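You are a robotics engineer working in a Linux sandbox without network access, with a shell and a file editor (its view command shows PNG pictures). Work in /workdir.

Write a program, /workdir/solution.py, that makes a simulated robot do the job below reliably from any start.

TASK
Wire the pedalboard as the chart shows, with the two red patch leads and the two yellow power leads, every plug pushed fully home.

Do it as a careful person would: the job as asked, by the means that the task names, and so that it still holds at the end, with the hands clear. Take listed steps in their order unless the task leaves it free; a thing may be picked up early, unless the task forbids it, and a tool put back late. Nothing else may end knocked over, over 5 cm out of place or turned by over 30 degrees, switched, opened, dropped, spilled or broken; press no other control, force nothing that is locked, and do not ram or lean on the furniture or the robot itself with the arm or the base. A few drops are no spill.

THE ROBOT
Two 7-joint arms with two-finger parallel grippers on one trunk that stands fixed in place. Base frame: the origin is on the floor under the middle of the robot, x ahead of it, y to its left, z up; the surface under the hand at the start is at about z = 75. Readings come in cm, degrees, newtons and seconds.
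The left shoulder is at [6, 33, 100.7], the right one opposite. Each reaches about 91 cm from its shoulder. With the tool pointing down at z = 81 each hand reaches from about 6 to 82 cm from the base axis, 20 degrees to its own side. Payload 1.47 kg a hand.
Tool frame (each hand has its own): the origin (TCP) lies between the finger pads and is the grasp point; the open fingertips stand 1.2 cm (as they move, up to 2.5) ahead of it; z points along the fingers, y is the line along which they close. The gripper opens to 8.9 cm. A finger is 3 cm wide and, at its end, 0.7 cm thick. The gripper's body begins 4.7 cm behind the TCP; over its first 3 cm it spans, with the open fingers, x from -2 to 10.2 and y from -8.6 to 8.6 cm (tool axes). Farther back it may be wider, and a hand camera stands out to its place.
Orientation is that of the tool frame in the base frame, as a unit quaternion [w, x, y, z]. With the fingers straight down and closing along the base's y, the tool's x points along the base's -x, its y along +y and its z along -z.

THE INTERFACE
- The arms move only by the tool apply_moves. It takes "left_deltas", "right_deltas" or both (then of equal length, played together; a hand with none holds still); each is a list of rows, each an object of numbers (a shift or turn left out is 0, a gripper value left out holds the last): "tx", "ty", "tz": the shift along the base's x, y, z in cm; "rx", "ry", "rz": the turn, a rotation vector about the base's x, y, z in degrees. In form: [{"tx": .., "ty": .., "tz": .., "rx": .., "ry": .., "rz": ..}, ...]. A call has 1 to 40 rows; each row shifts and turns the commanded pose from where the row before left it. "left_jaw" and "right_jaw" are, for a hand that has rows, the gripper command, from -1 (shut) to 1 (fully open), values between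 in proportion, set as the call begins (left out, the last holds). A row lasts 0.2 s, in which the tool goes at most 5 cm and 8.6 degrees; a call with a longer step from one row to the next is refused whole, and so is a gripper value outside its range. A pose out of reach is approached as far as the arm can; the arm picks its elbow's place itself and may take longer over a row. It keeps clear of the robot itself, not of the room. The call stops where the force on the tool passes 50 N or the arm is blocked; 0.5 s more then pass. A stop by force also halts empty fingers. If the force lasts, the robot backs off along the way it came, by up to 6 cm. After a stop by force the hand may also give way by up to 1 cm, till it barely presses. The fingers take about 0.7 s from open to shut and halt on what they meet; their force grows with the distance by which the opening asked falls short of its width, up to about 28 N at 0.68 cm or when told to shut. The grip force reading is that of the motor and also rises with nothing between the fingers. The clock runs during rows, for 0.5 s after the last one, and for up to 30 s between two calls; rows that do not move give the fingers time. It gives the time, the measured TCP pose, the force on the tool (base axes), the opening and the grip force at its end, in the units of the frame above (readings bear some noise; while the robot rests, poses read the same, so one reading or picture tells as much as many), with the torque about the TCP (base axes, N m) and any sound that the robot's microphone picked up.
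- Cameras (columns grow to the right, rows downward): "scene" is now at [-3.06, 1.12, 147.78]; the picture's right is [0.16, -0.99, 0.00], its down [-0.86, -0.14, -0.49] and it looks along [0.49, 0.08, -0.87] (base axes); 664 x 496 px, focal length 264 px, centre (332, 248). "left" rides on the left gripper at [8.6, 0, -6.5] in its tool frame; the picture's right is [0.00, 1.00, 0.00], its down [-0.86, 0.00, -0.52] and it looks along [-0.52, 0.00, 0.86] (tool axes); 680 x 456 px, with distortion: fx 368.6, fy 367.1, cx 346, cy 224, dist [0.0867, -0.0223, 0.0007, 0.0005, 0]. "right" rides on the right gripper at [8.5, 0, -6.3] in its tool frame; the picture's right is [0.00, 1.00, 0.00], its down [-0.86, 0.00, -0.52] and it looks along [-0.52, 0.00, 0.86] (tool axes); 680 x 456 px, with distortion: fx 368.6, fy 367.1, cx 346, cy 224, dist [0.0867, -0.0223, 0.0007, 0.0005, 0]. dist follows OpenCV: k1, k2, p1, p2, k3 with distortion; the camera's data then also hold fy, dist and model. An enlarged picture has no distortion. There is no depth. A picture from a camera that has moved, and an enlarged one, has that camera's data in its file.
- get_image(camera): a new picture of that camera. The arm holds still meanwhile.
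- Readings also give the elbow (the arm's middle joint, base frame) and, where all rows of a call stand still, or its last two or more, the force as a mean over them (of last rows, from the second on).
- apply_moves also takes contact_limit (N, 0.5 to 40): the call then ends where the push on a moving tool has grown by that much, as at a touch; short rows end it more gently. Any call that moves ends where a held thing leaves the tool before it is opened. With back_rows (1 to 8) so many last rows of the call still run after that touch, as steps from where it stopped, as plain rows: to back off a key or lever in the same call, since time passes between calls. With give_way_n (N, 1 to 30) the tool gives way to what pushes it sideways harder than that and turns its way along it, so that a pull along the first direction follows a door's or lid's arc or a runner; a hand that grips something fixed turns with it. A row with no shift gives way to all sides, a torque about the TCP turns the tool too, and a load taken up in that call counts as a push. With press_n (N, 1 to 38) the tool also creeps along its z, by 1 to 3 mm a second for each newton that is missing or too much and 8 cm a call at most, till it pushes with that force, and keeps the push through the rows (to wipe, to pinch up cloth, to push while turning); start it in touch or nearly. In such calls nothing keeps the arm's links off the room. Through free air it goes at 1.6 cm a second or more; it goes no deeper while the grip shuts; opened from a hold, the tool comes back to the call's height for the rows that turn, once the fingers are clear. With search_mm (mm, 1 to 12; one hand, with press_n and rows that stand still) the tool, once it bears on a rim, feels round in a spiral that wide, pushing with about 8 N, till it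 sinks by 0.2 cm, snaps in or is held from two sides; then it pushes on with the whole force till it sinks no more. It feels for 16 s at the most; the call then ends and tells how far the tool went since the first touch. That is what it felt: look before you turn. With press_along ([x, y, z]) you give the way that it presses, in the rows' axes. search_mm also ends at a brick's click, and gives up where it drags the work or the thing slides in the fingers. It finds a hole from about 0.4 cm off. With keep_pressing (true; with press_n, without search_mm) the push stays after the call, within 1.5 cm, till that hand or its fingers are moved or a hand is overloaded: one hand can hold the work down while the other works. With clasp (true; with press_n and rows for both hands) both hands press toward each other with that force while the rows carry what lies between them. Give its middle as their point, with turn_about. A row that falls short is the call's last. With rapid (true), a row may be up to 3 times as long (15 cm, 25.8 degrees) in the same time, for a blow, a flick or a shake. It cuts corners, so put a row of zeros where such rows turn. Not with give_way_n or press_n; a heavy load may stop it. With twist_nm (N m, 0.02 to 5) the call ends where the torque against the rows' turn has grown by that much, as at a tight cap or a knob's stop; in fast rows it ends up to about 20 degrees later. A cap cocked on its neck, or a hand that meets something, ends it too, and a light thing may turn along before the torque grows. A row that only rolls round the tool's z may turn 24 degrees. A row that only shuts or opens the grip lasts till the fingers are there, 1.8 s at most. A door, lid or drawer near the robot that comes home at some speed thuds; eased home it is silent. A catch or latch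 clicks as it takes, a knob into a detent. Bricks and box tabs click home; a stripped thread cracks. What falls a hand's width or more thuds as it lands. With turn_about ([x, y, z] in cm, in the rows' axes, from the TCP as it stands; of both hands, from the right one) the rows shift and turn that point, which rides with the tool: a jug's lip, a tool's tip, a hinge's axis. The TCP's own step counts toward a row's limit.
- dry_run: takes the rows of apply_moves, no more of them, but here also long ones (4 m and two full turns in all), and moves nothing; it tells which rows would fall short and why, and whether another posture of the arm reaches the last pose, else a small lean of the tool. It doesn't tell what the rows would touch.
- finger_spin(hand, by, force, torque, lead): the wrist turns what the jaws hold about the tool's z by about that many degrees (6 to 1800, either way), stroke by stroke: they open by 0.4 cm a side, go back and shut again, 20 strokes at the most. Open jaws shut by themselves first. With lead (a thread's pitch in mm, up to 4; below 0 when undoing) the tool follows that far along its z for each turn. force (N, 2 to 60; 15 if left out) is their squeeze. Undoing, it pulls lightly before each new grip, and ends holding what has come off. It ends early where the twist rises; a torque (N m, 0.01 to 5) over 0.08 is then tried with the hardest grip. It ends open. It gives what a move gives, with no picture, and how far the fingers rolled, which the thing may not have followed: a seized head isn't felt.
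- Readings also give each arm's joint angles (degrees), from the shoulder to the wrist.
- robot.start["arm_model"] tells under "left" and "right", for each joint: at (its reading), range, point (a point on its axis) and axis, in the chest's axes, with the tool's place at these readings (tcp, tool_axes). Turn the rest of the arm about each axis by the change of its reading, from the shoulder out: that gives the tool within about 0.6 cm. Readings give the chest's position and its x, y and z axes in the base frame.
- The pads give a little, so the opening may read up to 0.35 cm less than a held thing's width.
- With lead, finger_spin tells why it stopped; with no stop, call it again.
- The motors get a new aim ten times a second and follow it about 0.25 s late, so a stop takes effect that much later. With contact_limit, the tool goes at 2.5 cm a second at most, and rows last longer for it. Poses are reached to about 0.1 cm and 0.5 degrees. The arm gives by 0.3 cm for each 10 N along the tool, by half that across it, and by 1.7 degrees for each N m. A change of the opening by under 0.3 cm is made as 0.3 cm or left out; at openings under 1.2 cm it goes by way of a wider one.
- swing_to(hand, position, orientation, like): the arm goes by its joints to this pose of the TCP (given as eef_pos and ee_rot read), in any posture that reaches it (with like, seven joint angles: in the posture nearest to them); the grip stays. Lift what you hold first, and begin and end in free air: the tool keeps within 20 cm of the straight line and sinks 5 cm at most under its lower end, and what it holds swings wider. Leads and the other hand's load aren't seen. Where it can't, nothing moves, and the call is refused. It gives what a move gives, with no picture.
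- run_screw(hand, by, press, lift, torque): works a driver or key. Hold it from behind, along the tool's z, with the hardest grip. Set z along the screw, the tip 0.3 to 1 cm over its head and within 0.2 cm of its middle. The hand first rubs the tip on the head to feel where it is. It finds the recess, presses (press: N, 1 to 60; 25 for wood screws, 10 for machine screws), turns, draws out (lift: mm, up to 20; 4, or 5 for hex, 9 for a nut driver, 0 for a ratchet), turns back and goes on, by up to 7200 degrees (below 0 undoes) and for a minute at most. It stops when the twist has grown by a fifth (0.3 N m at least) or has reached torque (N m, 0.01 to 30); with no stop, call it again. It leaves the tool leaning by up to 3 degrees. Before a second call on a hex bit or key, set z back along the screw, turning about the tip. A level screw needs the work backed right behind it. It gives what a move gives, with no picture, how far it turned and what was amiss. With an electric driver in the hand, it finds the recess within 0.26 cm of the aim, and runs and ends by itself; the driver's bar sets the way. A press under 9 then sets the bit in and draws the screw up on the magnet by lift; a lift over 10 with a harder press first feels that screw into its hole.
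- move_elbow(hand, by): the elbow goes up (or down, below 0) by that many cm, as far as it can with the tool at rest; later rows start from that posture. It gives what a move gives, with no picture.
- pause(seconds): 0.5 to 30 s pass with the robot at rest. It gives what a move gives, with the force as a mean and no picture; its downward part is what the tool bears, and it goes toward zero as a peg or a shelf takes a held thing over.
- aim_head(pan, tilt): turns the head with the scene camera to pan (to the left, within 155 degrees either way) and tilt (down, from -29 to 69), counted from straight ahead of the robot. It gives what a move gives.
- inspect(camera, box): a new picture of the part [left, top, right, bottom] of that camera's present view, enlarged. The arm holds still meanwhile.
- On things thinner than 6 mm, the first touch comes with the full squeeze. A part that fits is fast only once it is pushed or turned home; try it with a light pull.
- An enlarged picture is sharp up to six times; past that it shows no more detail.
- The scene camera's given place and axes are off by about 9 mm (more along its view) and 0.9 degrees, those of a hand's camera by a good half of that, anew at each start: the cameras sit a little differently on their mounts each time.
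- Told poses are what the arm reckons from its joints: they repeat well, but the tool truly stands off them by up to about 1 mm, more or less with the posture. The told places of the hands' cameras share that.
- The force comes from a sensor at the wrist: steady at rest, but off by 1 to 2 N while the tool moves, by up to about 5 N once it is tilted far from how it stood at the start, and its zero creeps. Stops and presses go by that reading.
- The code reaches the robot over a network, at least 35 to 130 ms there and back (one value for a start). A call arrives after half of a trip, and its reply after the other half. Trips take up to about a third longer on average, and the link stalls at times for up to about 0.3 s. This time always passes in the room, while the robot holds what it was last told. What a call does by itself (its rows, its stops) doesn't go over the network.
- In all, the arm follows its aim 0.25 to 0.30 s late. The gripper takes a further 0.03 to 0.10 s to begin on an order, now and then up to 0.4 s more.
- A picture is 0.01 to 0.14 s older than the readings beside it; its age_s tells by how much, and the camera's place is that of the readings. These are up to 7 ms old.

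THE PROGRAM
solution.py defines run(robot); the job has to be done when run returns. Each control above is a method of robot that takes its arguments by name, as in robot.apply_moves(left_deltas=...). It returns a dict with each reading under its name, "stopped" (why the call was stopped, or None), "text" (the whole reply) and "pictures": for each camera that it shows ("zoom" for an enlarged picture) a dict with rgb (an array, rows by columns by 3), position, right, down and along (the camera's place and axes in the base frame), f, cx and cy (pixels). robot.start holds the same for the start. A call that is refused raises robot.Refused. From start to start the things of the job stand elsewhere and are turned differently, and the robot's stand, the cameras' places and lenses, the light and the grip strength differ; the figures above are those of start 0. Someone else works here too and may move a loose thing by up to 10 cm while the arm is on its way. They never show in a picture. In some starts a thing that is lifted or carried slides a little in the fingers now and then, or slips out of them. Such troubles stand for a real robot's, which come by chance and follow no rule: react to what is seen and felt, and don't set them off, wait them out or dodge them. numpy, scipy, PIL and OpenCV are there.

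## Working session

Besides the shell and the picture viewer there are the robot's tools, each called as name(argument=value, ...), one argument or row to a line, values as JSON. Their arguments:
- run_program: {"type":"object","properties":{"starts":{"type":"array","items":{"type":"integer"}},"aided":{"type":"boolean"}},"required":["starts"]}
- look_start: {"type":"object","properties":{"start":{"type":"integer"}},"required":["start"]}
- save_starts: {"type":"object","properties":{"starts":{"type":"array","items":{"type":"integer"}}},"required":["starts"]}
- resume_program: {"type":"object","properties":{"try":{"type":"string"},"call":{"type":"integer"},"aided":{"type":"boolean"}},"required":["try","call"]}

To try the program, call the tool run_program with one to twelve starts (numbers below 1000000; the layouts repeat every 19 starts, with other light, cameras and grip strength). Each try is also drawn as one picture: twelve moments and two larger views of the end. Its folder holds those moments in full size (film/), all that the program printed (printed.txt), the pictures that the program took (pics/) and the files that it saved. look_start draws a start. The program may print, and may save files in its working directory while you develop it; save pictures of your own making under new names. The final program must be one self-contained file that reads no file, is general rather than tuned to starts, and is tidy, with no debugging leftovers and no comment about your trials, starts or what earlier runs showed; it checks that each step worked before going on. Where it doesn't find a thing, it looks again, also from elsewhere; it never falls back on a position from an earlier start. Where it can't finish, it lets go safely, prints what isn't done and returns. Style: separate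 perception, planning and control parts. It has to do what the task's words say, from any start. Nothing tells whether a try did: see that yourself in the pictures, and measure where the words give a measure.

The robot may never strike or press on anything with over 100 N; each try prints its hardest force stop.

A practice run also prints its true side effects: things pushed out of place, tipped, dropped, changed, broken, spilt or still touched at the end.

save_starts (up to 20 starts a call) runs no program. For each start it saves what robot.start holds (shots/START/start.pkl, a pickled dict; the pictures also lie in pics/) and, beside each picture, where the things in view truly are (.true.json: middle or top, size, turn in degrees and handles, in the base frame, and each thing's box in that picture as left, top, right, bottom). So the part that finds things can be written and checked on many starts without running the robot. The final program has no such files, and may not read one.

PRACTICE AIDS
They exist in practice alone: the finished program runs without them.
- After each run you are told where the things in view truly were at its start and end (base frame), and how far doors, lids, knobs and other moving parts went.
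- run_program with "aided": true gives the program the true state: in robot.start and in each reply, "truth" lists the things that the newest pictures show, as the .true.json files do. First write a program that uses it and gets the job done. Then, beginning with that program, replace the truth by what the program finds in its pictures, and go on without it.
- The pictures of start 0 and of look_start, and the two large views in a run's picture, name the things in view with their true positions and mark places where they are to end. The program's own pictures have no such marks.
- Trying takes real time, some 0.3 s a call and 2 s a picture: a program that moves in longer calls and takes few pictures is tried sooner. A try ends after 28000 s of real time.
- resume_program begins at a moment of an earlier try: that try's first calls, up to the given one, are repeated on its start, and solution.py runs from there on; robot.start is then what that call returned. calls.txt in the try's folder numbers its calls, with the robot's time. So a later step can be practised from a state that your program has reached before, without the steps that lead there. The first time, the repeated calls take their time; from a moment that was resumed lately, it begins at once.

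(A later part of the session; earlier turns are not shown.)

```bash
cd /workdir && grep -h '^  push' runs/039_start{228,233,154,192}/log.txt | cut -c1-200; cat src/b_board.py
```

```text
  push chorus OUT True True n 17 peak 14.1 end(u,v,h) [-3.02  0.01 -0.02] | 1.11:3/2 1.21:6/1 1.56:3/2 1.79:5/1 1.93:10/3 1.99:14/3 2.01:14/1 2.41:10/2 2.70:9/1 3.02:11/2 3.02:2/5
  push delay IN True True n 18 peak 17.0 end(u,v,h) [-3.06  0.01 -0.01] | 1.14:4/2 1.24:6/1 1.58:3/1 1.81:6/1 1.91:10/3 1.96:13/2 1.99:14/2 2.01:17/1 2.46:10/2 2.76:10/3 3.05:11/0 3.06:3/4
  push delay DC True True n 11 peak 10.3 end(u,v,h) [-0.99 -0.    0.04] | 0.08:2/1 0.29:4/1 0.32:6/1 0.40:6/1 0.46:8/2 0.51:10/1 0.99:8/1 0.99:4/4
  push supply 12V True True n 10 peak 10.7 end(u,v,h) [-1.   -0.02 -0.02] | 0.22:3/1 0.27:3/0 0.31:6/2 0.43:6/1 0.56:11/4 1.00:7/0 1.00:0/5
  push chorus DC True True n 11 peak 10.6 end(u,v,h) [-0.95 -0.01 -0.01] | 0.13:3/2 0.23:4/1 0.28:7/2 0.29:6/0 0.42:8/0 0.51:11/2 0.95:8/2 0.95:3/2
  push supply 9V True True n 9 peak 9.7 end(u,v,h) [-0.95 -0.02 -0.02] | 0.22:3/1 0.34:6/2 0.44:6/1 0.54:10/2 0.94:6/2 0.95:3/3
  push chorus IN True True n 18 peak 16.5 end(u,v,h) [-3.01 -0.02 -0.01] | 1.07:3/2 1.18:6/3 1.55:3/1 1.75:5/1 1.84:8/2 1.91:11/2 1.98:15/4 1.99:17/2 2.45:11/3 2.83:10/2 3.01:13/2 3.01:3/5
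  push fuzz OUT True True n 18 peak 17.2 end(u,v,h) [-3.05  0.04 -0.03] | 1.05:3/1 1.22:6/3 1.57:3/2 1.80:5/2 1.89:8/3 1.97:12/3 2.03:14/3 2.05:16/2 2.06:17/1 2.57:11/5 3.02:9/1 3.05:3/4
  push fuzz OUT True True n 17 peak 13.4 end(u,v,h) [-3.06  0.02 -0.02] | 1.11:3/2 1.22:5/1 1.65:3/1 1.79:5/1 1.91:10/3 2.00:13/3 2.00:13/1 2.42:8/2 2.74:9/1 3.06:9/1 3.06:2/4
  push chorus IN True True n 20 peak 20.7 end(u,v,h) [-3.06  0.02 -0.01] | 0.66:-0/2 1.08:3/1 1.19:6/2 1.68:3/1 1.82:6/0 1.90:10/3 1.97:13/2 1.99:15/2 2.00:16/1 2.00:18/2 2.04:21/1 2.53:13/4 2.85:11/2
  push delay IN True True n 19 peak 18.8 end(u,v,h) [-3.09 -0.02 -0.06] | 1.11:2/2 1.26:5/2 1.62:3/1 1.83:6/1 1.93:9/3 1.98:13/2 2.02:14/1 2.04:16/2 2.07:19/2 2.60:11/2 2.85:11/2 3.09:14/1 3.09:3/5
  push chorus OUT True True n 20 peak 20.8 end(u,v,h) [-3.04 -0.03 -0.07] | 0.61:0/2 1.11:4/2 1.25:6/2 1.68:4/1 1.79:5/0 1.90:10/2 1.96:14/3 1.97:16/1 1.97:17/2 1.98:19/1 2.03:21/1 2.58:12/4 2.89:11/2
  push delay DC True True n 10 peak 10.4 end(u,v,h) [-0.97  0.04 -0.02] | 0.16:3/1 0.29:6/3 0.38:6/1 0.42:7/1 0.52:10/2 0.98:7/1 0.97:1/5
  push supply 12V True True n 10 peak 8.8 end(u,v,h) [-0.99 -0.01 -0.03] | 0.18:4/3 0.27:4/1 0.31:5/1 0.43:6/2 0.52:9/2 0.96:6/1 0.99:3/3
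  push chorus DC True True n 10 peak 12.6 end(u,v,h) [-1.02  0.03 -0.02] | 0.12:2/1 0.33:6/2 0.41:6/1 0.52:10/3 0.62:13/1 1.02:8/2 1.02:3/4
  push supply 9V True True n 11 peak 10.6 end(u,v,h) [-1.02 -0.01 -0.04] | 0.23:4/2 0.30:5/2 0.35:5/1 0.36:7/2 0.47:7/0 0.62:11/3 1.03:7/2 1.02:3/6
  push chorus IN True True n 18 peak 16.7 end(u,v,h) [-3.05 -0.04 -0.04] | 1.03:3/1 1.22:7/3 1.62:3/1 1.75:5/1 1.86:9/2 1.92:12/2 1.96:14/1 2.02:17/3 2.34:11/3 2.76:10/2 3.04:11/1 3.05:2/5
  push fuzz OUT True True n 18 peak 17.1 end(u,v,h) [-2.94 -0.03 -0.01] | 0.22:3/2 1.18:5/2 1.61:3/1 1.73:4/1 1.83:8/2 1.96:12/4 1.97:13/2 1.98:15/1 2.03:17/1 2.49:10/3 2.92:9/1 2.94:2/5
  push delay IN True True n 18 peak 16.5 end(u,v,h) [-3.06 -0.04 -0.08] | 0.87:-0/2 1.12:2/1 1.25:5/2 1.67:3/1 1.84:5/0 1.99:10/3 2.04:13/3 2.06:14/2 2.08:15/1 2.10:16/1 2.65:9/3 3.05:9/1 3.06:2/5
  push chorus OUT True True n 18 peak 15.7 end(u,v,h) [-3.04 -0.07 -0.06] | 1.08:3/2 1.23:6/3 1.64:3/2 1.83:6/0 1.91:9/2 2.00:13/4 2.01:14/2 2.06:16/2 2.51:10/2 2.80:10/2 3.03:11/1 3.04:4/3
  push chorus DC True True n 11 peak 11.6 end(u,v,h) [-0.99 -0.01 -0.01] | 0.18:4/1 0.21:4/2 0.28:6/2 0.38:6/1 0.46:9/2 0.56:12/4 0.99:8/2 0.99:3/3
  push supply 9V True True n 9 peak 9.5 end(u,v,h) [-1.01 -0.06 -0.08] | 0.35:7/4 0.46:6/1 0.56:10/1 0.98:6/1 1.01:2/2
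  push delay DC True True n 9 peak 10.2 end(u,v,h) [-0.96 -0.04  0.03] | 0.01:3/3 0.14:3/1 0.28:6/2 0.41:6/1 0.50:10/3 0.86:7/2 0.96:3/2
  push supply 12V True True n 10 peak 9.5 end(u,v,h) [-0.93 -0.05 -0.05] | 0.16:4/3 0.26:4/1 0.31:5/1 0.42:6/1 0.53:10/2 0.87:6/2 0.93:3/3
  push chorus IN True True n 18 peak 16.8 end(u,v,h) [-3.07 -0.02 -0.03] | 1.12:3/1 1.27:6/2 1.61:3/1 1.83:6/2 1.90:9/2 2.03:14/3 2.03:14/1 2.05:17/1 2.44:11/3 2.89:9/1 3.06:11/0 3.07:4/4
  push fuzz OUT True True n 18 peak 17.8 end(u,v,h) [-3.05  0.   -0.01] | 1.28:6/2 1.67:3/2 1.87:6/2 1.97:9/2 2.03:13/3 2.08:15/3 2.07:16/0 2.08:18/1 2.61:11/3 3.04:9/2 3.05:3/4
  push delay IN True True n 18 peak 18.3 end(u,v,h) [-3.01  0.05 -0.03] | 0.64:1/2 1.15:4/2 1.22:6/1 1.66:3/0 1.82:5/1 1.93:10/4 2.00:13/3 2.03:16/3 2.04:17/1 2.04:18/1 2.54:11/3 2.99:9/2 3.01:3/4
  push chorus OUT True True n 17 peak 15.0 end(u,v,h) [-3.05  0.03 -0.  ] | 1.09:3/1 1.25:6/3 1.65:3/0 1.84:6/1 1.92:9/1 1.97:12/2 2.01:15/2 2.47:9/1 2.82:9/1 3.05:11/1 3.05:2/4
  push delay DC True True n 10 peak 10.3 end(u,v,h) [-1.03  0.01 -0.02] | 0.19:2/1 0.32:5/2 0.34:6/1 0.44:6/1 0.57:10/3 1.02:7/1 1.03:2/4
  push supply 12V True True n 9 peak 9.5 end(u,v,h) [-0.96  0.05  0.03] | 0.17:4/3 0.24:2/1 0.47:8/4 0.51:10/2 0.96:7/1 0.96:2/5
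  push chorus DC True True n 11 peak 10.1 end(u,v,h) [-1.02 -0.    0.  ] | 0.10:5/3 0.25:3/1 0.29:4/0 0.34:7/3 0.45:6/1 0.57:10/2 1.02:7/1 1.02:2/4
  push supply 9V True True n 10 peak 10.2 end(u,v,h) [-0.96  0.07  0.05] | 0.20:3/1 0.29:5/2 0.31:6/1 0.45:7/2 0.52:10/2 0.94:5/3 0.96:3/1
# ======================================================================================
# Perception: the board, its sockets and the cameras' mounts
# ======================================================================================

# How far a camera may sit off its told pose: shifts and turns in its own axes.
NO_MOUNT = np.zeros(6)
HAND_PLAY = (0.6, 0.6, 1.0, 0.6, 0.6, 0.6)
HEAD_PLAY = (0.6, 0.6, 1.2, 0.9, 0.9, 0.9)


def white_balanced(rgb):
    """The picture with its palest bright parts made neutral."""
    rgb = rgb.astype(np.float32)
    paleness = rgb.min(-1)
    white = np.median(rgb[paleness >= np.percentile(paleness, 96)], axis=0) + 1
    return rgb * (200 / white)


def colour_blobs(rgb, least):
    """Masks of the orange, blue and green patches of a picture, one list for each colour."""
    hue, saturation, value = cv2.split(cv2.cvtColor(white_balanced(rgb), cv2.COLOR_RGB2HSV))
    blobs = []
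    for low, high, rich in ((12, 40, 0.68), (185, 230, 0.33), (85, 160, 0.3)):
        mask = (hue > low) & (hue < high) & (saturation > rich) & (value > 45)
        labels, count = ndimage.label(ndimage.binary_opening(mask, np.ones((3, 3))))
        sizes = np.bincount(labels.ravel(), minlength=count + 1)
        blobs.append([labels == k for k in range(1, count + 1) if sizes[k] >= least])
    return blobs


def find_board(view):
    """The rough pose of the board from its row of orange, blue and green pedals, or None."""
    step = 0.25
    x, y = np.meshgrid(np.arange(90, 20, -step), np.arange(70, -70, -step), indexing="ij")
    plane = np.dstack([x, y, np.full_like(x, TABLE_Z + PEDAL_HEIGHT)])
    top = view.sample(plane) * (view.margin(plane) > 0)[..., None]
    middles = [[np.array(cv2.minAreaRect(plane[blob][:, :2].astype(np.float32))[0])
                for blob in blobs if blob.sum() * step ** 2 < 200]
               for blobs in colour_blobs(top, 40 / step ** 2)]
    rows = [(orange, blue, green) for orange, blue, green in itertools.product(*middles)
            if abs(gap(orange, green) - 2 * PEDAL_PITCH) + gap(orange + green, 2 * blue) < 4.5]
    if not rows:
        return None
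    orange, blue, green = min(rows, key=lambda row: row[1][0])
    yaw = wrap(yaw_of(orange - green) - 90)
    middle = Board(*(orange + blue + green) / 3, TABLE_Z, yaw)
    return Board(*middle.at(3.3, -PEDAL_PITCH / 2), yaw)


def ring_scores(image, step):
    """For each kind of socket, how well its rings fit round each pixel (-1 to 1)."""
    smooth = cv2.GaussianBlur(np.sqrt(image + 4), (0, 0), 1.0)
    gx, gy = cv2.Sobel(smooth, -1, 1, 0) / 8, cv2.Sobel(smooth, -1, 0, 1) / 8
    even, odd = (gx * gx - gy * gy).sum(-1), (2 * gx * gy).sum(-1)
    norm = np.hypot(even, odd) + 0.01
    reach = int(0.9 / step)
    y, x = np.mgrid[-reach:reach + 1, -reach:reach + 1]
    radius, angle = np.hypot(x, y), np.arctan2(y, x)
    scores = {}
    for kind in KINDS:
        weight = sum(np.exp(-0.5 * (radius - ring / step) ** 2) / ring for ring in kind.rings)
        weight /= weight.sum()
        scores[kind] = (cv2.filter2D(even / norm, -1, weight * np.cos(2 * angle))
                        + cv2.filter2D(odd / norm, -1, weight * np.sin(2 * angle)))
    return scores


def find_rings(view, board, slack):
    """The sockets seen on the board's front, each as its kind and v + ih from the row's middle."""
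    step = 0.03
    v = np.arange(-24 - slack, 24 + slack, step)
    h = np.arange(-1.2 - slack, 1.2 + slack, step)
    front = board.at(0.0, v[None, :], SOCKET_HEIGHT + h[:, None])
    scores = ring_scores(view.sample(front), step)
    best = np.maximum(scores[JACK], scores[POWER]) * (view.margin(front) > 10)
    labels, _ = ndimage.label(best > 0.55)
    rings = []
    for rows, columns in ndimage.find_objects(labels):
        peak = best[rows, columns]
        if peak.max() > 0.68:
            i, j = ndimage.center_of_mass(np.maximum(peak - 0.8 * peak.max(), 0))
            kind = max(KINDS, key=lambda k: scores[k][rows, columns].max())
            rings.append((kind, complex(v[columns.start] + j * step, h[rows.start] + i * step)))
    return rings


def find_sockets(view, board, slack):
    """Pixels of the open sockets, by name; each is sought within `slack` of its place."""
    matches = [(name, place, seen) for kind, seen in find_rings(view, board, slack)
               for name, (place, wanted) in SOCKETS.items()
               if kind is wanted and abs(seen - place) < slack]
    if slack > 1:
        rows = [[]]
        for (_, place_a, a), (_, place_b, b) in itertools.combinations(matches, 2):
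            if abs(place_a - place_b) > 4 and abs((a - b) / (place_a - place_b) - 1) < 0.16:
                scale = (a - b) / (place_a - place_b)
                rows.append([m for m in matches if abs(a + scale * (m[1] - place_a) - m[2]) < 0.35])
        matches = max(rows, key=lambda row: sum(1 - 0.02 * abs(m[2] - m[1]) for m in row))
        matches = matches if len(matches) >= 4 else []
    return {name: view.project(board.at(0.0, seen.real, SOCKET_HEIGHT + seen.imag))
            for name, _, seen in matches}


def socket_misses(sightings, board, mount):
    """Errors of (picture, socket pixels) pairs against a board pose, in mm at the socket."""
    misses = [np.zeros((0, 2))]
    for picture, found in sightings:
        if found:
            view = View(picture, mount)
            points = np.array([board.socket(name) for name in found])
            scale = 10 * np.linalg.norm(points - view.position, axis=1)[:, None] / view.focal
            misses.append((view.project(points) - list(found.values())) * scale)
    return np.concatenate(misses)


@dataclass
class Fit:
    """A board pose and camera mount, with the number of socket sightings that bear them out."""
    board: Board
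    mount: np.ndarray
    support: int


def fit_sockets(pictures, board, mount, board_play, mount_play, slacks):
    """Fit the board pose and a camera's mount to the sockets in that camera's pictures.

    The two plays say how far each number may be expected to lie from the value given.
    """
    start = np.r_[board.x, board.y, board.table, board.yaw, mount]
    play = np.r_[board_play, mount_play]
    change = np.zeros(10)

    def unpack(change):
        values = start + change * play
        return Board(*values[:4]), values[4:]

    for slack in slacks:
        board, mount = unpack(change)
        sightings = [(p, find_sockets(View(p, mount), board, slack)) for p in pictures]
        for outlier in (3 * slack, 0.3):
            change = optimize.least_squares(
                lambda c: np.r_[socket_misses(sightings, *unpack(c)).ravel(), 0.15 * c],
                change, loss="cauchy", f_scale=outlier).x
    board, mount = unpack(change)
    misses = np.linalg.norm(socket_misses(sightings, board, mount), axis=1)
    return Fit(board, mount, int((misses < 0.7).sum()))


def first_fit(picture, board):
    """The board as one picture of a hand's camera shows it, from a pose that may be well off."""
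    fits = [fit_sockets([picture], Board(*board.at(u, 0), board.yaw), NO_MOUNT, (3, 3, 0, 3),
                        HAND_PLAY, (7, 0.6)) for u in (0, -2, 2, -4, 4)]
    return max(fits, key=lambda fit: fit.support).board


def fit_rig(pictures, board):
    """The board by both hands' pictures and each camera's mount by it; None if they disagree."""
    fits = {hand: fit_sockets(pictures[hand], board, NO_MOUNT, (3, 3, 0, 3), HAND_PLAY, (4, 0.5))
            for hand in HANDS}
    left, right = fits["left"].board, fits["right"].board
    board = Board(*np.mean([astuple(left), astuple(right)], axis=0))
    fits = {hand: fit_sockets(pictures[hand], board, fit.mount, np.zeros(4), HAND_PLAY, (0.6,))
            for hand, fit in fits.items()}
    fits["scene"] = fit_sockets(pictures["scene"], board, NO_MOUNT, np.zeros(4), HEAD_PLAY,
                                (7, 0.5))
    if min(fit.support for fit in fits.values()) < 16 or left.moved_from(right) > 0.7:
        return None
    return board, {camera: fit.mount for camera, fit in fits.items()}
```

```bash
cd /workdir && cat src/d_leads.py
```

```text
# ======================================================================================
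# Perception: plugs and cables
# ======================================================================================

def ramp(value, none, full):
    return np.clip((value - none) / (full - none), 0, 1)


class TableMap:
    """The table as seen from above in some views, laid out on a grid in the board's frame.

    Its layers tell for each cell how surely it shows red cable, yellow cable, anything else that
    stands out from the top (`solid`), and whether the bare top lies there or round about (`top`).
    """

    def __init__(self, views, board, u_range, v_range, step):
        self.board, self.step = board, step
        self.corner = np.array([u_range[0], v_range[0]])
        u, v = np.arange(*u_range, step), np.arange(*v_range, step)
        self.points = board.at(u[:, None], v[None, :], 0.45)
        self.layers = {name: np.zeros(self.points.shape[:2], np.float32)
                       for name in ("red", "yellow", "solid", "top", "seen")}
        best = np.full(self.points.shape[:2], 2.0)
        for view in views:
            margin = view.margin(self.points)
            better = margin > best
            if better.sum() > 100:
                best[better] = margin[better]
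                for name, layer in self._classify(view.sample(self.points), margin > 0).items():
                    self.layers[name][better] = layer[better]

    def _classify(self, rgb, seen):
        small = cv2.resize(rgb, None, fx=self.step / 0.3, fy=self.step / 0.3,
                           interpolation=cv2.INTER_AREA)
        ground = cv2.resize(cv2.medianBlur(small.astype(np.uint8), 23), rgb.shape[1::-1])
        clear = int(np.clip((4.0 - self.corner[0]) / self.step, 0, len(ground) - 1))
        ground = ground.astype(np.float32)[np.maximum(np.arange(len(ground)), clear)]
        usual = np.median(rgb[seen], axis=0)
        floor = 0.12 * max(usual.mean(), 50)
        r, g, b = np.moveaxis(np.log(cv2.GaussianBlur(rgb, (0, 0), 0.6) + floor)
                              - np.log(ground + floor), -1, 0)
        red = ramp(r - g, 0.3, 0.6) * ramp(r, -0.6, -0.3) * ramp(g - b, 0.6, 0.3)
        yellow = ramp(g - b, 0.3, 0.6) * ramp(g, -0.45, -0.15) * ramp(r - g, 0.35, 0.15)
        contrast = np.maximum(abs(r + g + b) / 3 / 0.42, (b - r) / 0.26)
        solid = ramp(contrast, 0.5, 1.0) * (1 - np.maximum(red, yellow))
        top = ground.mean(-1) > 0.45 * usual.mean()
        return {"red": red, "yellow": yellow, "solid": solid, "top": top, "seen": seen}

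    @cached_property
    def _edge_distance(self):
        off = (self.layers["top"] < 0.5) & (self.board.local(self.points)[..., 0] > 12)
        off[-1] = True
        return ndimage.distance_transform_edt(~off) * self.step

    def inland(self, points):
        """How far points lie from the table's front edge."""
        return self.look_up(self._edge_distance, points[None])[0]

    def cover(self, kind):
        """Where a cable of the other colour may hide a lead of this kind."""
        return self.layers["yellow" if kind is JACK else "red"]

    def cells(self, points):
        return (self.board.local(points)[..., :2] - self.corner) / self.step

    def look_up(self, layer, points):
        """The values of a layer, given as an array or by name, at points; 0 off the map."""
        layer = self.layers[layer] if isinstance(layer, str) else layer
        return ndimage.map_coordinates(layer, np.moveaxis(self.cells(points), -1, 0), order=0)


def patch(along, across):
    """Sample places on both sides of a plug's axis, as (along, across) from its neck."""
    return np.array([(a, sign * c) for a in along for c in across for sign in (1, -1)])


def plug_match(table, kind, necks, yaws):
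    """How well the map shows a plug (0 to 1) for each pair of a neck and a yaw."""
    forward, sideways = heading(yaws)[:, None], heading(yaws + 90)[:, None]

    def share(layer, places, hidden=0.0):
        points = necks[:, None] + places[:, :1] * forward + places[:, 1:] * sideways
        shown = table.look_up(layer, points)
        if hidden:
            shown = np.maximum(shown, hidden * table.look_up(table.cover(kind), points))
        return shown.mean(1)

    front, tip = kind.barrel, kind.barrel + kind.shaft
    barrel, shaft = np.linspace(0.3, front - 0.25, 7), np.linspace(front + 0.2, tip - 0.15, 5)
    boot = share(kind.colour, patch((-1.3, -1.0, -0.7, -0.3), (0.08,)), 0.8)
    boot *= share(kind.colour, patch((-0.45, -0.3, -0.15), (0.72 * kind.boot_radius,)), 0.6)
    body = share("solid", patch(barrel, (0.2 * kind.radius, 0.65 * kind.radius)), 0.6)
    pin = share("solid", patch(shaft, (0.05, 0.18)), 0.6)
    spill = share(kind.colour, patch((0.12, 0.3), (0.1, 0.3)))
    flanks = share("solid", np.r_[patch(barrel, (kind.radius + 0.25,)), patch(shaft, (0.6,)),
                                  patch((tip + 0.4, tip + 0.8), (0.0, 0.3))])
    return boot * body ** 0.7 * (0.6 + 0.4 * pin) * (1 - 0.7 * spill) * (1 - 0.7 * flanks)


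def find_plugs(table, kind, eye):
    """The plugs that lie on the map with their scores, best first; `eye` is the camera's place."""
    stride = max(1, round(0.16 / table.step))
    coloured = table.layers[kind.colour] > 0.5
    reach = round(0.3 / table.step)
    ends = (ndimage.binary_dilation(coloured, iterations=stride)
            & (ndimage.uniform_filter(table.layers["solid"], 2 * reach + 1) > 0.2))
    necks = table.points[::stride, ::stride][ends[::stride, ::stride]]
    turns = np.arange(0.0, 360.0, 10.0)
    necks, yaws = np.repeat(necks, len(turns), axis=0), np.tile(turns, len(necks))
    scores = plug_match(table, kind, necks, yaws)
    fine = np.array(list(itertools.product(*[np.linspace(-1, 1, 9)] * 3)))
    found = []
    while len(found) < 8 and len(scores) and scores.max() > 0.2:
        best = scores.argmax()
        near_necks = necks[best] + fine * [0.24, 0.24, 0]
        near_yaws = yaws[best] + fine[:, 2] * 10
        match = plug_match(table, kind, near_necks, near_yaws)
        weight = np.maximum(match - 0.93 * match.max(), 1e-9)
        neck, yaw = weight @ near_necks / weight.sum(), weight @ near_yaws / weight.sum()
        ray = eye - neck
        neck = neck + ray * (table.board.table + kind.radius - neck[2]) / ray[2]
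        found.append((match.max(), Plug(kind, neck, heading(yaw))))
        scores[(gap(necks, necks[best]) < 0.7)
               | ((gap(necks, necks[best]) < 1.6) & (abs(wrap(yaws - yaw)) < 100)
                  & (abs((necks - necks[best]) @ heading(yaw + 90)) < 0.7))] = 0
    return sorted(found, key=lambda entry: -entry[0])


def follow_cable(table, support, start, yaw, length):
    """Beam search along a cable; for each half centimetre, the places, yaws, costs and parents."""
    turns = np.array([-30.0, -19, -11, -5, 0, 5, 11, 19, 30])
    places, yaws, totals = np.tile(start, (3, 1)), yaw + np.array([-12.0, 0, 12]), np.zeros(3)
    steps = [(places, yaws, totals, None)]
    for _ in range(int(2 * length)):
        parents = np.repeat(np.arange(len(yaws)), len(turns))
        turn = np.tile(turns, len(yaws))
        yaws = yaws[parents] + turn
        places = places[parents] + 0.5 * heading(yaws)
        totals = totals[parents] + 1 - table.look_up(support, places) + (turn / 30) ** 2
        order = np.argsort(totals)
        cell = np.round(np.c_[places[order, :2] / 0.2, yaws[order] % 360 / 10]) @ [1e6, 1e2, 1]
        keep = order[np.sort(np.unique(cell, return_index=True)[1])[:700]]
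        places, yaws, totals = places[keep], yaws[keep], totals[keep]
        steps.append((places, yaws, totals, parents[keep]))
    return steps


def traced_path(steps, step, index):
    path = []
    for places, _, _, parents in steps[step::-1]:
        path.append(places[index])
        index = None if parents is None else parents[index]
    return np.array(path[::-1])


def same_plug(a, b):
    if a.socket or b.socket:
        return a.socket == b.socket
    return a.kind is b.kind and gap(a.neck, b.neck) < 1.0 and a.axis @ b.axis > 0.9


def raised_cable(path, plugs, view, board):
    """A path on the map as a cable in space: it comes down from each socket to the table."""
    along = np.arange(len(path)) / 2
    height = np.full(len(path), 0.2)
    for plug, run in zip(plugs, (along, along[::-1])):
        if plug.socket:
            droop = np.cos(np.pi / 2 * np.minimum(run / 16, 1)) ** 2
            height = np.maximum(height, SOCKET_HEIGHT * droop)
    return view.onto(path, board.table + height[:, None])


def join_plugs(table, view, plugs, known):
    """Sort plugs of one kind into leads by following their cables; `known` are earlier leads."""
    if not plugs:
        return []
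    kind = plugs[0].kind
    own = ndimage.gaussian_filter(table.layers[kind.colour], 0.12 / table.step)
    cover = np.maximum.reduce([table.layers[name] for name in ("red", "yellow", "solid")])
    cover = ndimage.maximum_filter(cover * (table.layers[kind.colour] < 0.2), 3)
    support = np.maximum(np.minimum(own / 0.65, 1), 0.55 * cover)
    level = table.points[0, 0, 2]
    starts = [view.onto(plug.tail, level) for plug in plugs]
    yaws = [yaw_of(start - view.onto(plug.neck, level)) for start, plug in zip(starts, plugs)]
    beams = [follow_cable(table, support, start, yaw, 1.2 * kind.cable)
             for start, yaw in zip(starts, yaws)]
    owners = [next((lead for lead in known if any(same_plug(plug, old) for old in lead.plugs)), None)
              for plug in plugs]

    def route(i, j):
        options = []
        for step, (places, headings, totals, _) in enumerate(beams[i]):
            total = totals + 3 * gap(places, starts[j]) + abs(wrap(headings - yaws[j] + 180)) / 45
            misfit = max(0.0, abs(step / 2 / kind.cable - 0.97) - 0.12)
            options.append((total.min() + 20 * misfit, step, total.argmin()))
        total, step, index = min(options)
        return total, traced_path(beams[i], step, index)

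    def open_route(i):
        step = min(range(int(2 * kind.cable)), key=lambda k: beams[i][k][2][0] - 0.45 * k)
        return traced_path(beams[i], step, 0)

    gains, paths = {}, {}
    for i, j in itertools.combinations(range(len(plugs)), 2):
        (there, path), (back, way_back) = route(i, j), route(j, i)
        paths[i, j] = path if there <= back else way_back[::-1]
        gains[i, j] = 0.7 * kind.cable - min(there, back)
        if owners[i] and owners[i] is owners[j]:
            gains[i, j] += 25 if len(owners[i].sockets) == 2 else 8
        elif owners[i] and owners[j] and plugs[i].socket and plugs[j].socket:
            gains[i, j] -= 100
        elif any(owner and len(owner.plugs) == 2 for owner in (owners[i], owners[j])):
            gains[i, j] -= 4 if owners[i] and owners[j] else 1
    choices = [()] + [(pair,) for pair in paths] + [
        (a, b) for a, b in itertools.combinations(paths, 2) if not set(a) & set(b)]
    pairs = max(choices, key=lambda choice: sum(gains[pair] for pair in choice))
    groups = [([plugs[i], plugs[j]], paths[i, j]) for i, j in pairs]
    groups += [([plug], open_route(i)) for i, plug in enumerate(plugs)
               if not any(i in pair for pair in pairs)]
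    return [Lead(kind, ends, raised_cable(path, ends, view, table.board)) for ends, path in groups]


def plug_in_socket(board, name, proud=0.0):
    """The plug that sits in a socket and stands out by `proud` more than when fully home."""
    kind = SOCKETS[name][1]
    return Plug(kind, board.socket(name) - (kind.barrel + proud) * board.inward, board.inward, name)


def standing_proud(table, view, name):
    """How far the plug in a socket is short of home, by its boot; None where none shows."""
    kind, level = SOCKETS[name][1], table.points[0, 0, 2]
    step = 0.04
    offsets = np.arange(-1.6, kind.shaft + 1.0, step)
    crest = plug_in_socket(table.board, name).at(-offsets) + UP * kind.boot_radius
    across = heading(table.board.yaw + 90) * np.array([-0.1, 0, 0.1])[:, None, None]
    colour = table.look_up(kind.colour, view.onto(crest + across, level)).mean(0)
    window = int(0.8 / step)
    rise = np.convolve(colour, np.r_[np.ones(window), -np.ones(window)], "same") / window
    rise[:window] = rise[-window:] = 0
    return offsets[rise.argmax()] - step / 2 if rise.max() > 0.6 else None


@dataclass
class Survey:
    """All that one round of pictures shows; `proud` has an entry for each socket with a plug."""
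    board: Board
    view: View
    table: TableMap
    leads: list
    proud: dict

    @property
    def missing(self):
        """How many of the eight plugs weren't found."""
        return 8 - sum(len(lead.plugs) for lead in self.leads)


def filled_sockets(table, views, expected):
    """The sockets that have a plug, each with how far it is short of home, if that shows."""
    empty = {name for view in views for name in find_sockets(view, table.board, 0.4)}
    proud = {name: standing_proud(table, views[0], name) for name in SOCKETS if name not in empty}
    return {name: by for name, by in proud.items()
            if name in expected or (by is not None and -0.4 < by < 0.7 * SOCKETS[name][1].shaft)}


def survey_table(views, board, known, proud=None):
    """Find the plugs on the table, those in sockets unless given, and the cables between them."""
    table = TableMap(views, board, (-4.0, 33.0), (-42.0, 42.0), 0.08)
    view, old_plugs = views[0], [plug for lead in known for plug in lead.plugs]
    if proud is None:
        proud = filled_sockets(table, views, [old.socket for old in old_plugs])
    plugs = [plug_in_socket(board, name, by or 0.0) for name, by in proud.items()]
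    taken = [view.onto(plug.at(np.linspace(-2, 3, 11)), board.table) for plug in plugs]
    found = [(score + 0.12 * any(same_plug(plug, old) for old in old_plugs), plug)
             for kind in KINDS for score, plug in find_plugs(table, kind, view.position)]
    for score, plug in sorted(found, key=lambda entry: -entry[0]):
        kind, middle = plug.kind, plug.at(plug.kind.barrel / 2)
        if (score > 0.52 and sum(other.kind is kind for other in plugs) < 4
                and board.local(plug.neck)[0] > 1.0
                and all(gap(points, middle).min() > 0.7 for points in taken)):
            plugs.append(plug)
            taken.append(plug.at(np.linspace(0, kind.barrel + kind.shaft, 13)))
    leads = [lead for kind in KINDS for lead in
             join_plugs(table, view, [plug for plug in plugs if plug.kind is kind], known)]
    return Survey(board, view, table, leads, proud)


def close_look(view, board, plug):
    """The plug as a hand's camera shows it near the place expected, or None."""
    u, v, _ = board.local(plug.at(1.5))
    table = TableMap([view], board, (u - 8, u + 8), (v - 8, v + 8), 0.05)
    near = [seen for score, seen in find_plugs(table, plug.kind, view.position)
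            if score > 0.4 and gap(seen.neck, plug.neck) < 2.2 and seen.axis @ plug.axis > 0.9]
    return min(near, key=lambda seen: gap(seen.neck, plug.neck), default=None)


# ---- plugs in the air ----

def plug_outline(kind, necks, axes, eye, bare, nudge):
    """Points along the edges that plugs show to an eye, moved along those edges by `nudge`.

    The barrel and the base of the boot count only for a `bare` plug, which no fingers cover.
    """
    necks, axes = necks[:, None], axes[:, None]
    ball = kind.barrel + kind.shaft - kind.shaft_radius
    side = unit(np.cross(axes, necks - eye))
    forward = unit(np.cross(necks + ball * axes - eye, side))

    def flanks(start, end, radii, count):
        share = np.linspace(0, 1, count)[:, None] + nudge
        middle = necks + (start + share * (end - start)) * axes
        radius = radii[0] + share * (radii[1] - radii[0])
        return [middle + radius * side, middle - radius * side]

    def arc(along, radius, middle, spread, count):
        angle = np.radians(np.linspace(-spread, spread, count))[:, None] + nudge
        return [necks + along * axes + radius * (np.cos(angle) * middle + np.sin(angle) * side)]

    near, waist = np.cross(axes, side), (kind.boot_radius + kind.boot_end) / 2
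    parts = (flanks(kind.barrel + 0.3, ball, [kind.shaft_radius] * 2, 4 if bare else 10)
             + arc(ball, kind.shaft_radius, forward, 75, 5 if bare else 13)
             + flanks(-kind.boot / 2, -kind.boot, (waist, kind.boot_end), 4))
    if bare:
        parts += (flanks(0.1, kind.barrel - 0.1, [kind.radius] * 2, 10)
                  + flanks(-0.1, -kind.boot / 2, (kind.boot_radius, waist), 3)
                  + arc(0.0, kind.boot_radius, near, 70, 6)
                  + arc(kind.barrel, kind.radius, near, 80, 8))
    else:
        parts += (arc(-kind.boot, kind.boot_end, near, 60, 5)
                  + flanks(-kind.boot - 0.1, -kind.boot - 0.6, [kind.cable_radius] * 2, 4))
    return np.concatenate(parts, axis=1)


class Edges:
    """The directions of the edges in a view, at the scale of a plug that is near a place."""

    def __init__(self, view, place, offset=0.0):
        self.view, self.offset = view, offset
        scale = view.focal[0] / np.linalg.norm(place - view.position)
        smooth = cv2.GaussianBlur(np.sqrt(view.rgb.astype(np.float32) + 4), (0, 0),
                                  max(0.03 * scale, 0.8))
        gx, gy = (cv2.Sobel(smooth, -1, *order) * scale / 400 for order in ((1, 0), (0, 1)))
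        norm = (gx * gx + gy * gy).sum(-1) ** 0.85 + 0.02
        self.even, self.odd = (gx * gx - gy * gy).sum(-1) / norm, (2 * gx * gy).sum(-1) / norm

    def match(self, kind, necks, axes, bare):
        """How well the outline of each of these plugs follows the edges."""
        view = self.view
        here, on = (view.project(plug_outline(kind, necks, axes, view.position, bare, nudge))
                    + self.offset for nudge in (0.0, 0.02))
        angle = 2 * np.arctan2(on[..., 0] - here[..., 0], here[..., 1] - on[..., 1])
        even, odd = values_at(self.even, here), values_at(self.odd, here)
        return (even * np.cos(angle) + odd * np.sin(angle)).mean(1)


def values_at(layer, pixels):
    return ndimage.map_coordinates(layer, [pixels[..., 1], pixels[..., 0]], order=1)


def best_guess(merit, guesses, spread, rounds):
    """The row with the greatest merit, by ever finer random changes to the best guesses so far."""
    random = np.random.default_rng(0)
    for shrink in 0.6 ** np.arange(rounds):
        best = guesses[np.argsort(-merit(guesses))[:80]]
        changes = random.normal(size=(960, len(spread))) * spread * shrink
        guesses = np.r_[best, best.repeat(12, axis=0) + changes]
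    return best[:1]


def yellowness(view):
    r, g, b = np.moveaxis(np.log(cv2.GaussianBlur(view.rgb, (0, 0), 0.7) + 6.0), -1, 0)
    return ramp(g - b, 0.55, 0.9) * ramp(abs(r - g - 0.15), 0.45, 0.3)


def boot_match(view, yellow, necks, axes):
    """How well a view shows the yellow boot of each of these power plugs (0 to 1)."""
    side = unit(np.cross(axes, necks - view.position))
    frames = np.stack([axes, side, np.cross(axes, side)], 1)

    def share(along, across, radius):
        places = patch(along, across)
        points = np.c_[places, np.sqrt(np.maximum(radius ** 2 - places[:, 1] ** 2, 0))] @ frames
        return values_at(yellow, view.project(necks[:, None] + points)).mean(1)

    boot = share((-1.5, -1.1, -0.7), (0.06,), 0.2) * share((-0.4, -0.15), (0.05, 0.25), 0.36)
    return (boot * (1 - share((0.1, 0.25, 0.6, 1.5), (0.15,), POWER.radius))
            * (1 - 0.7 * share((-1.0, -0.3), (0.6,), 0.0)))


def hanging_plug(views, place):
    """The power plug that hangs near a place, as a near and a far view show it; else None.

    A kink in the cable may hold the plug well off the plumb line. A guess is a point in the boot,
    the plug's slope along x and y, and how far the second view's line of sight passes that point.
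    """
    yellows, edges = [yellowness(view) for view in views], [Edges(view, place) for view in views]
    steps = np.arange(-6.0, 6.0, 0.2)
    points = place + np.stack(np.meshgrid(steps, steps, steps), -1).reshape(-1, 3)
    for view, yellow in zip(views, yellows):
        points = points[values_at(yellow, view.project(points)) > 0.4]
    if not len(points):
        return None
    past = unit(np.cross(*(place - view.position for view in views)))

    def plugs(guesses, k):
        axes = unit(guesses[:, [3, 4, 4]] * [1, 1, 0] - UP)
        return guesses[:, :3] + 0.3 * axes + k * guesses[:, 5:] * past, axes

    def boots(guesses):
        return np.prod([boot_match(views[k], yellows[k], *plugs(guesses, k)) for k in (0, 1)], 0)

    def merit(guesses):
        outlines = sum(edges[k].match(POWER, *plugs(guesses, k), True) for k in (0, 1))
        return (boots(guesses) + outlines) / 2 - 0.1 * guesses[:, 5] ** 2

    random = np.random.default_rng(0)
    guesses = np.c_[random.choice(points, 30000), random.normal(0, (0.45, 0.45, 0.2), (30000, 3))]
    guesses = guesses[np.argsort(-boots(guesses))[:4000]]
    best = best_guess(merit, guesses, np.full(6, 0.12), 7)
    (neck,), (axis,) = plugs(best, 0)
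    return Plug(POWER, neck, axis) if merit(best)[0] > 0.45 else None


def held_plug(view, offset, pose, expected):
    """Fit the plug in a hand's fingers to a picture from the side, and give the fit's strength.

    Both plugs are in the tool's frame, where the pads leave it free to slide and to pitch.
    `offset` is how far, in pixels, things show from where they are reckoned to be.
    """
    kind, edges = expected.kind, Edges(view, pose.position, offset)
    lever, play = kind.barrel - GRIP_SETBACK, np.array([0.6, 0.45, 9.0])

    def plugs(changes):
        axes = Rotation.from_euler("y", changes[:, 2:], degrees=True).apply(expected.axis)
        return expected.at(lever) + changes[:, [0, 0, 1]] * [1, 0, 1] - lever * axes, axes

    def strength(changes):
        necks, axes = plugs(changes)
        return edges.match(kind, pose.position + necks @ pose.axes.T, axes @ pose.axes.T, False)

    def merit(changes):
        return strength(changes) - 0.03 * np.log1p(((changes / (0.5 * play)) ** 2).sum(1))

    random = np.random.default_rng(0)
    guesses = random.normal(size=(9000, 3)) * play * random.uniform(0.2, 1.3, (9000, 1))
    best = best_guess(merit, guesses, 0.2 * play, 6)
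    (neck,), (axis,) = plugs(best)
    return Plug(kind, neck, axis), strength(best)[0]
```

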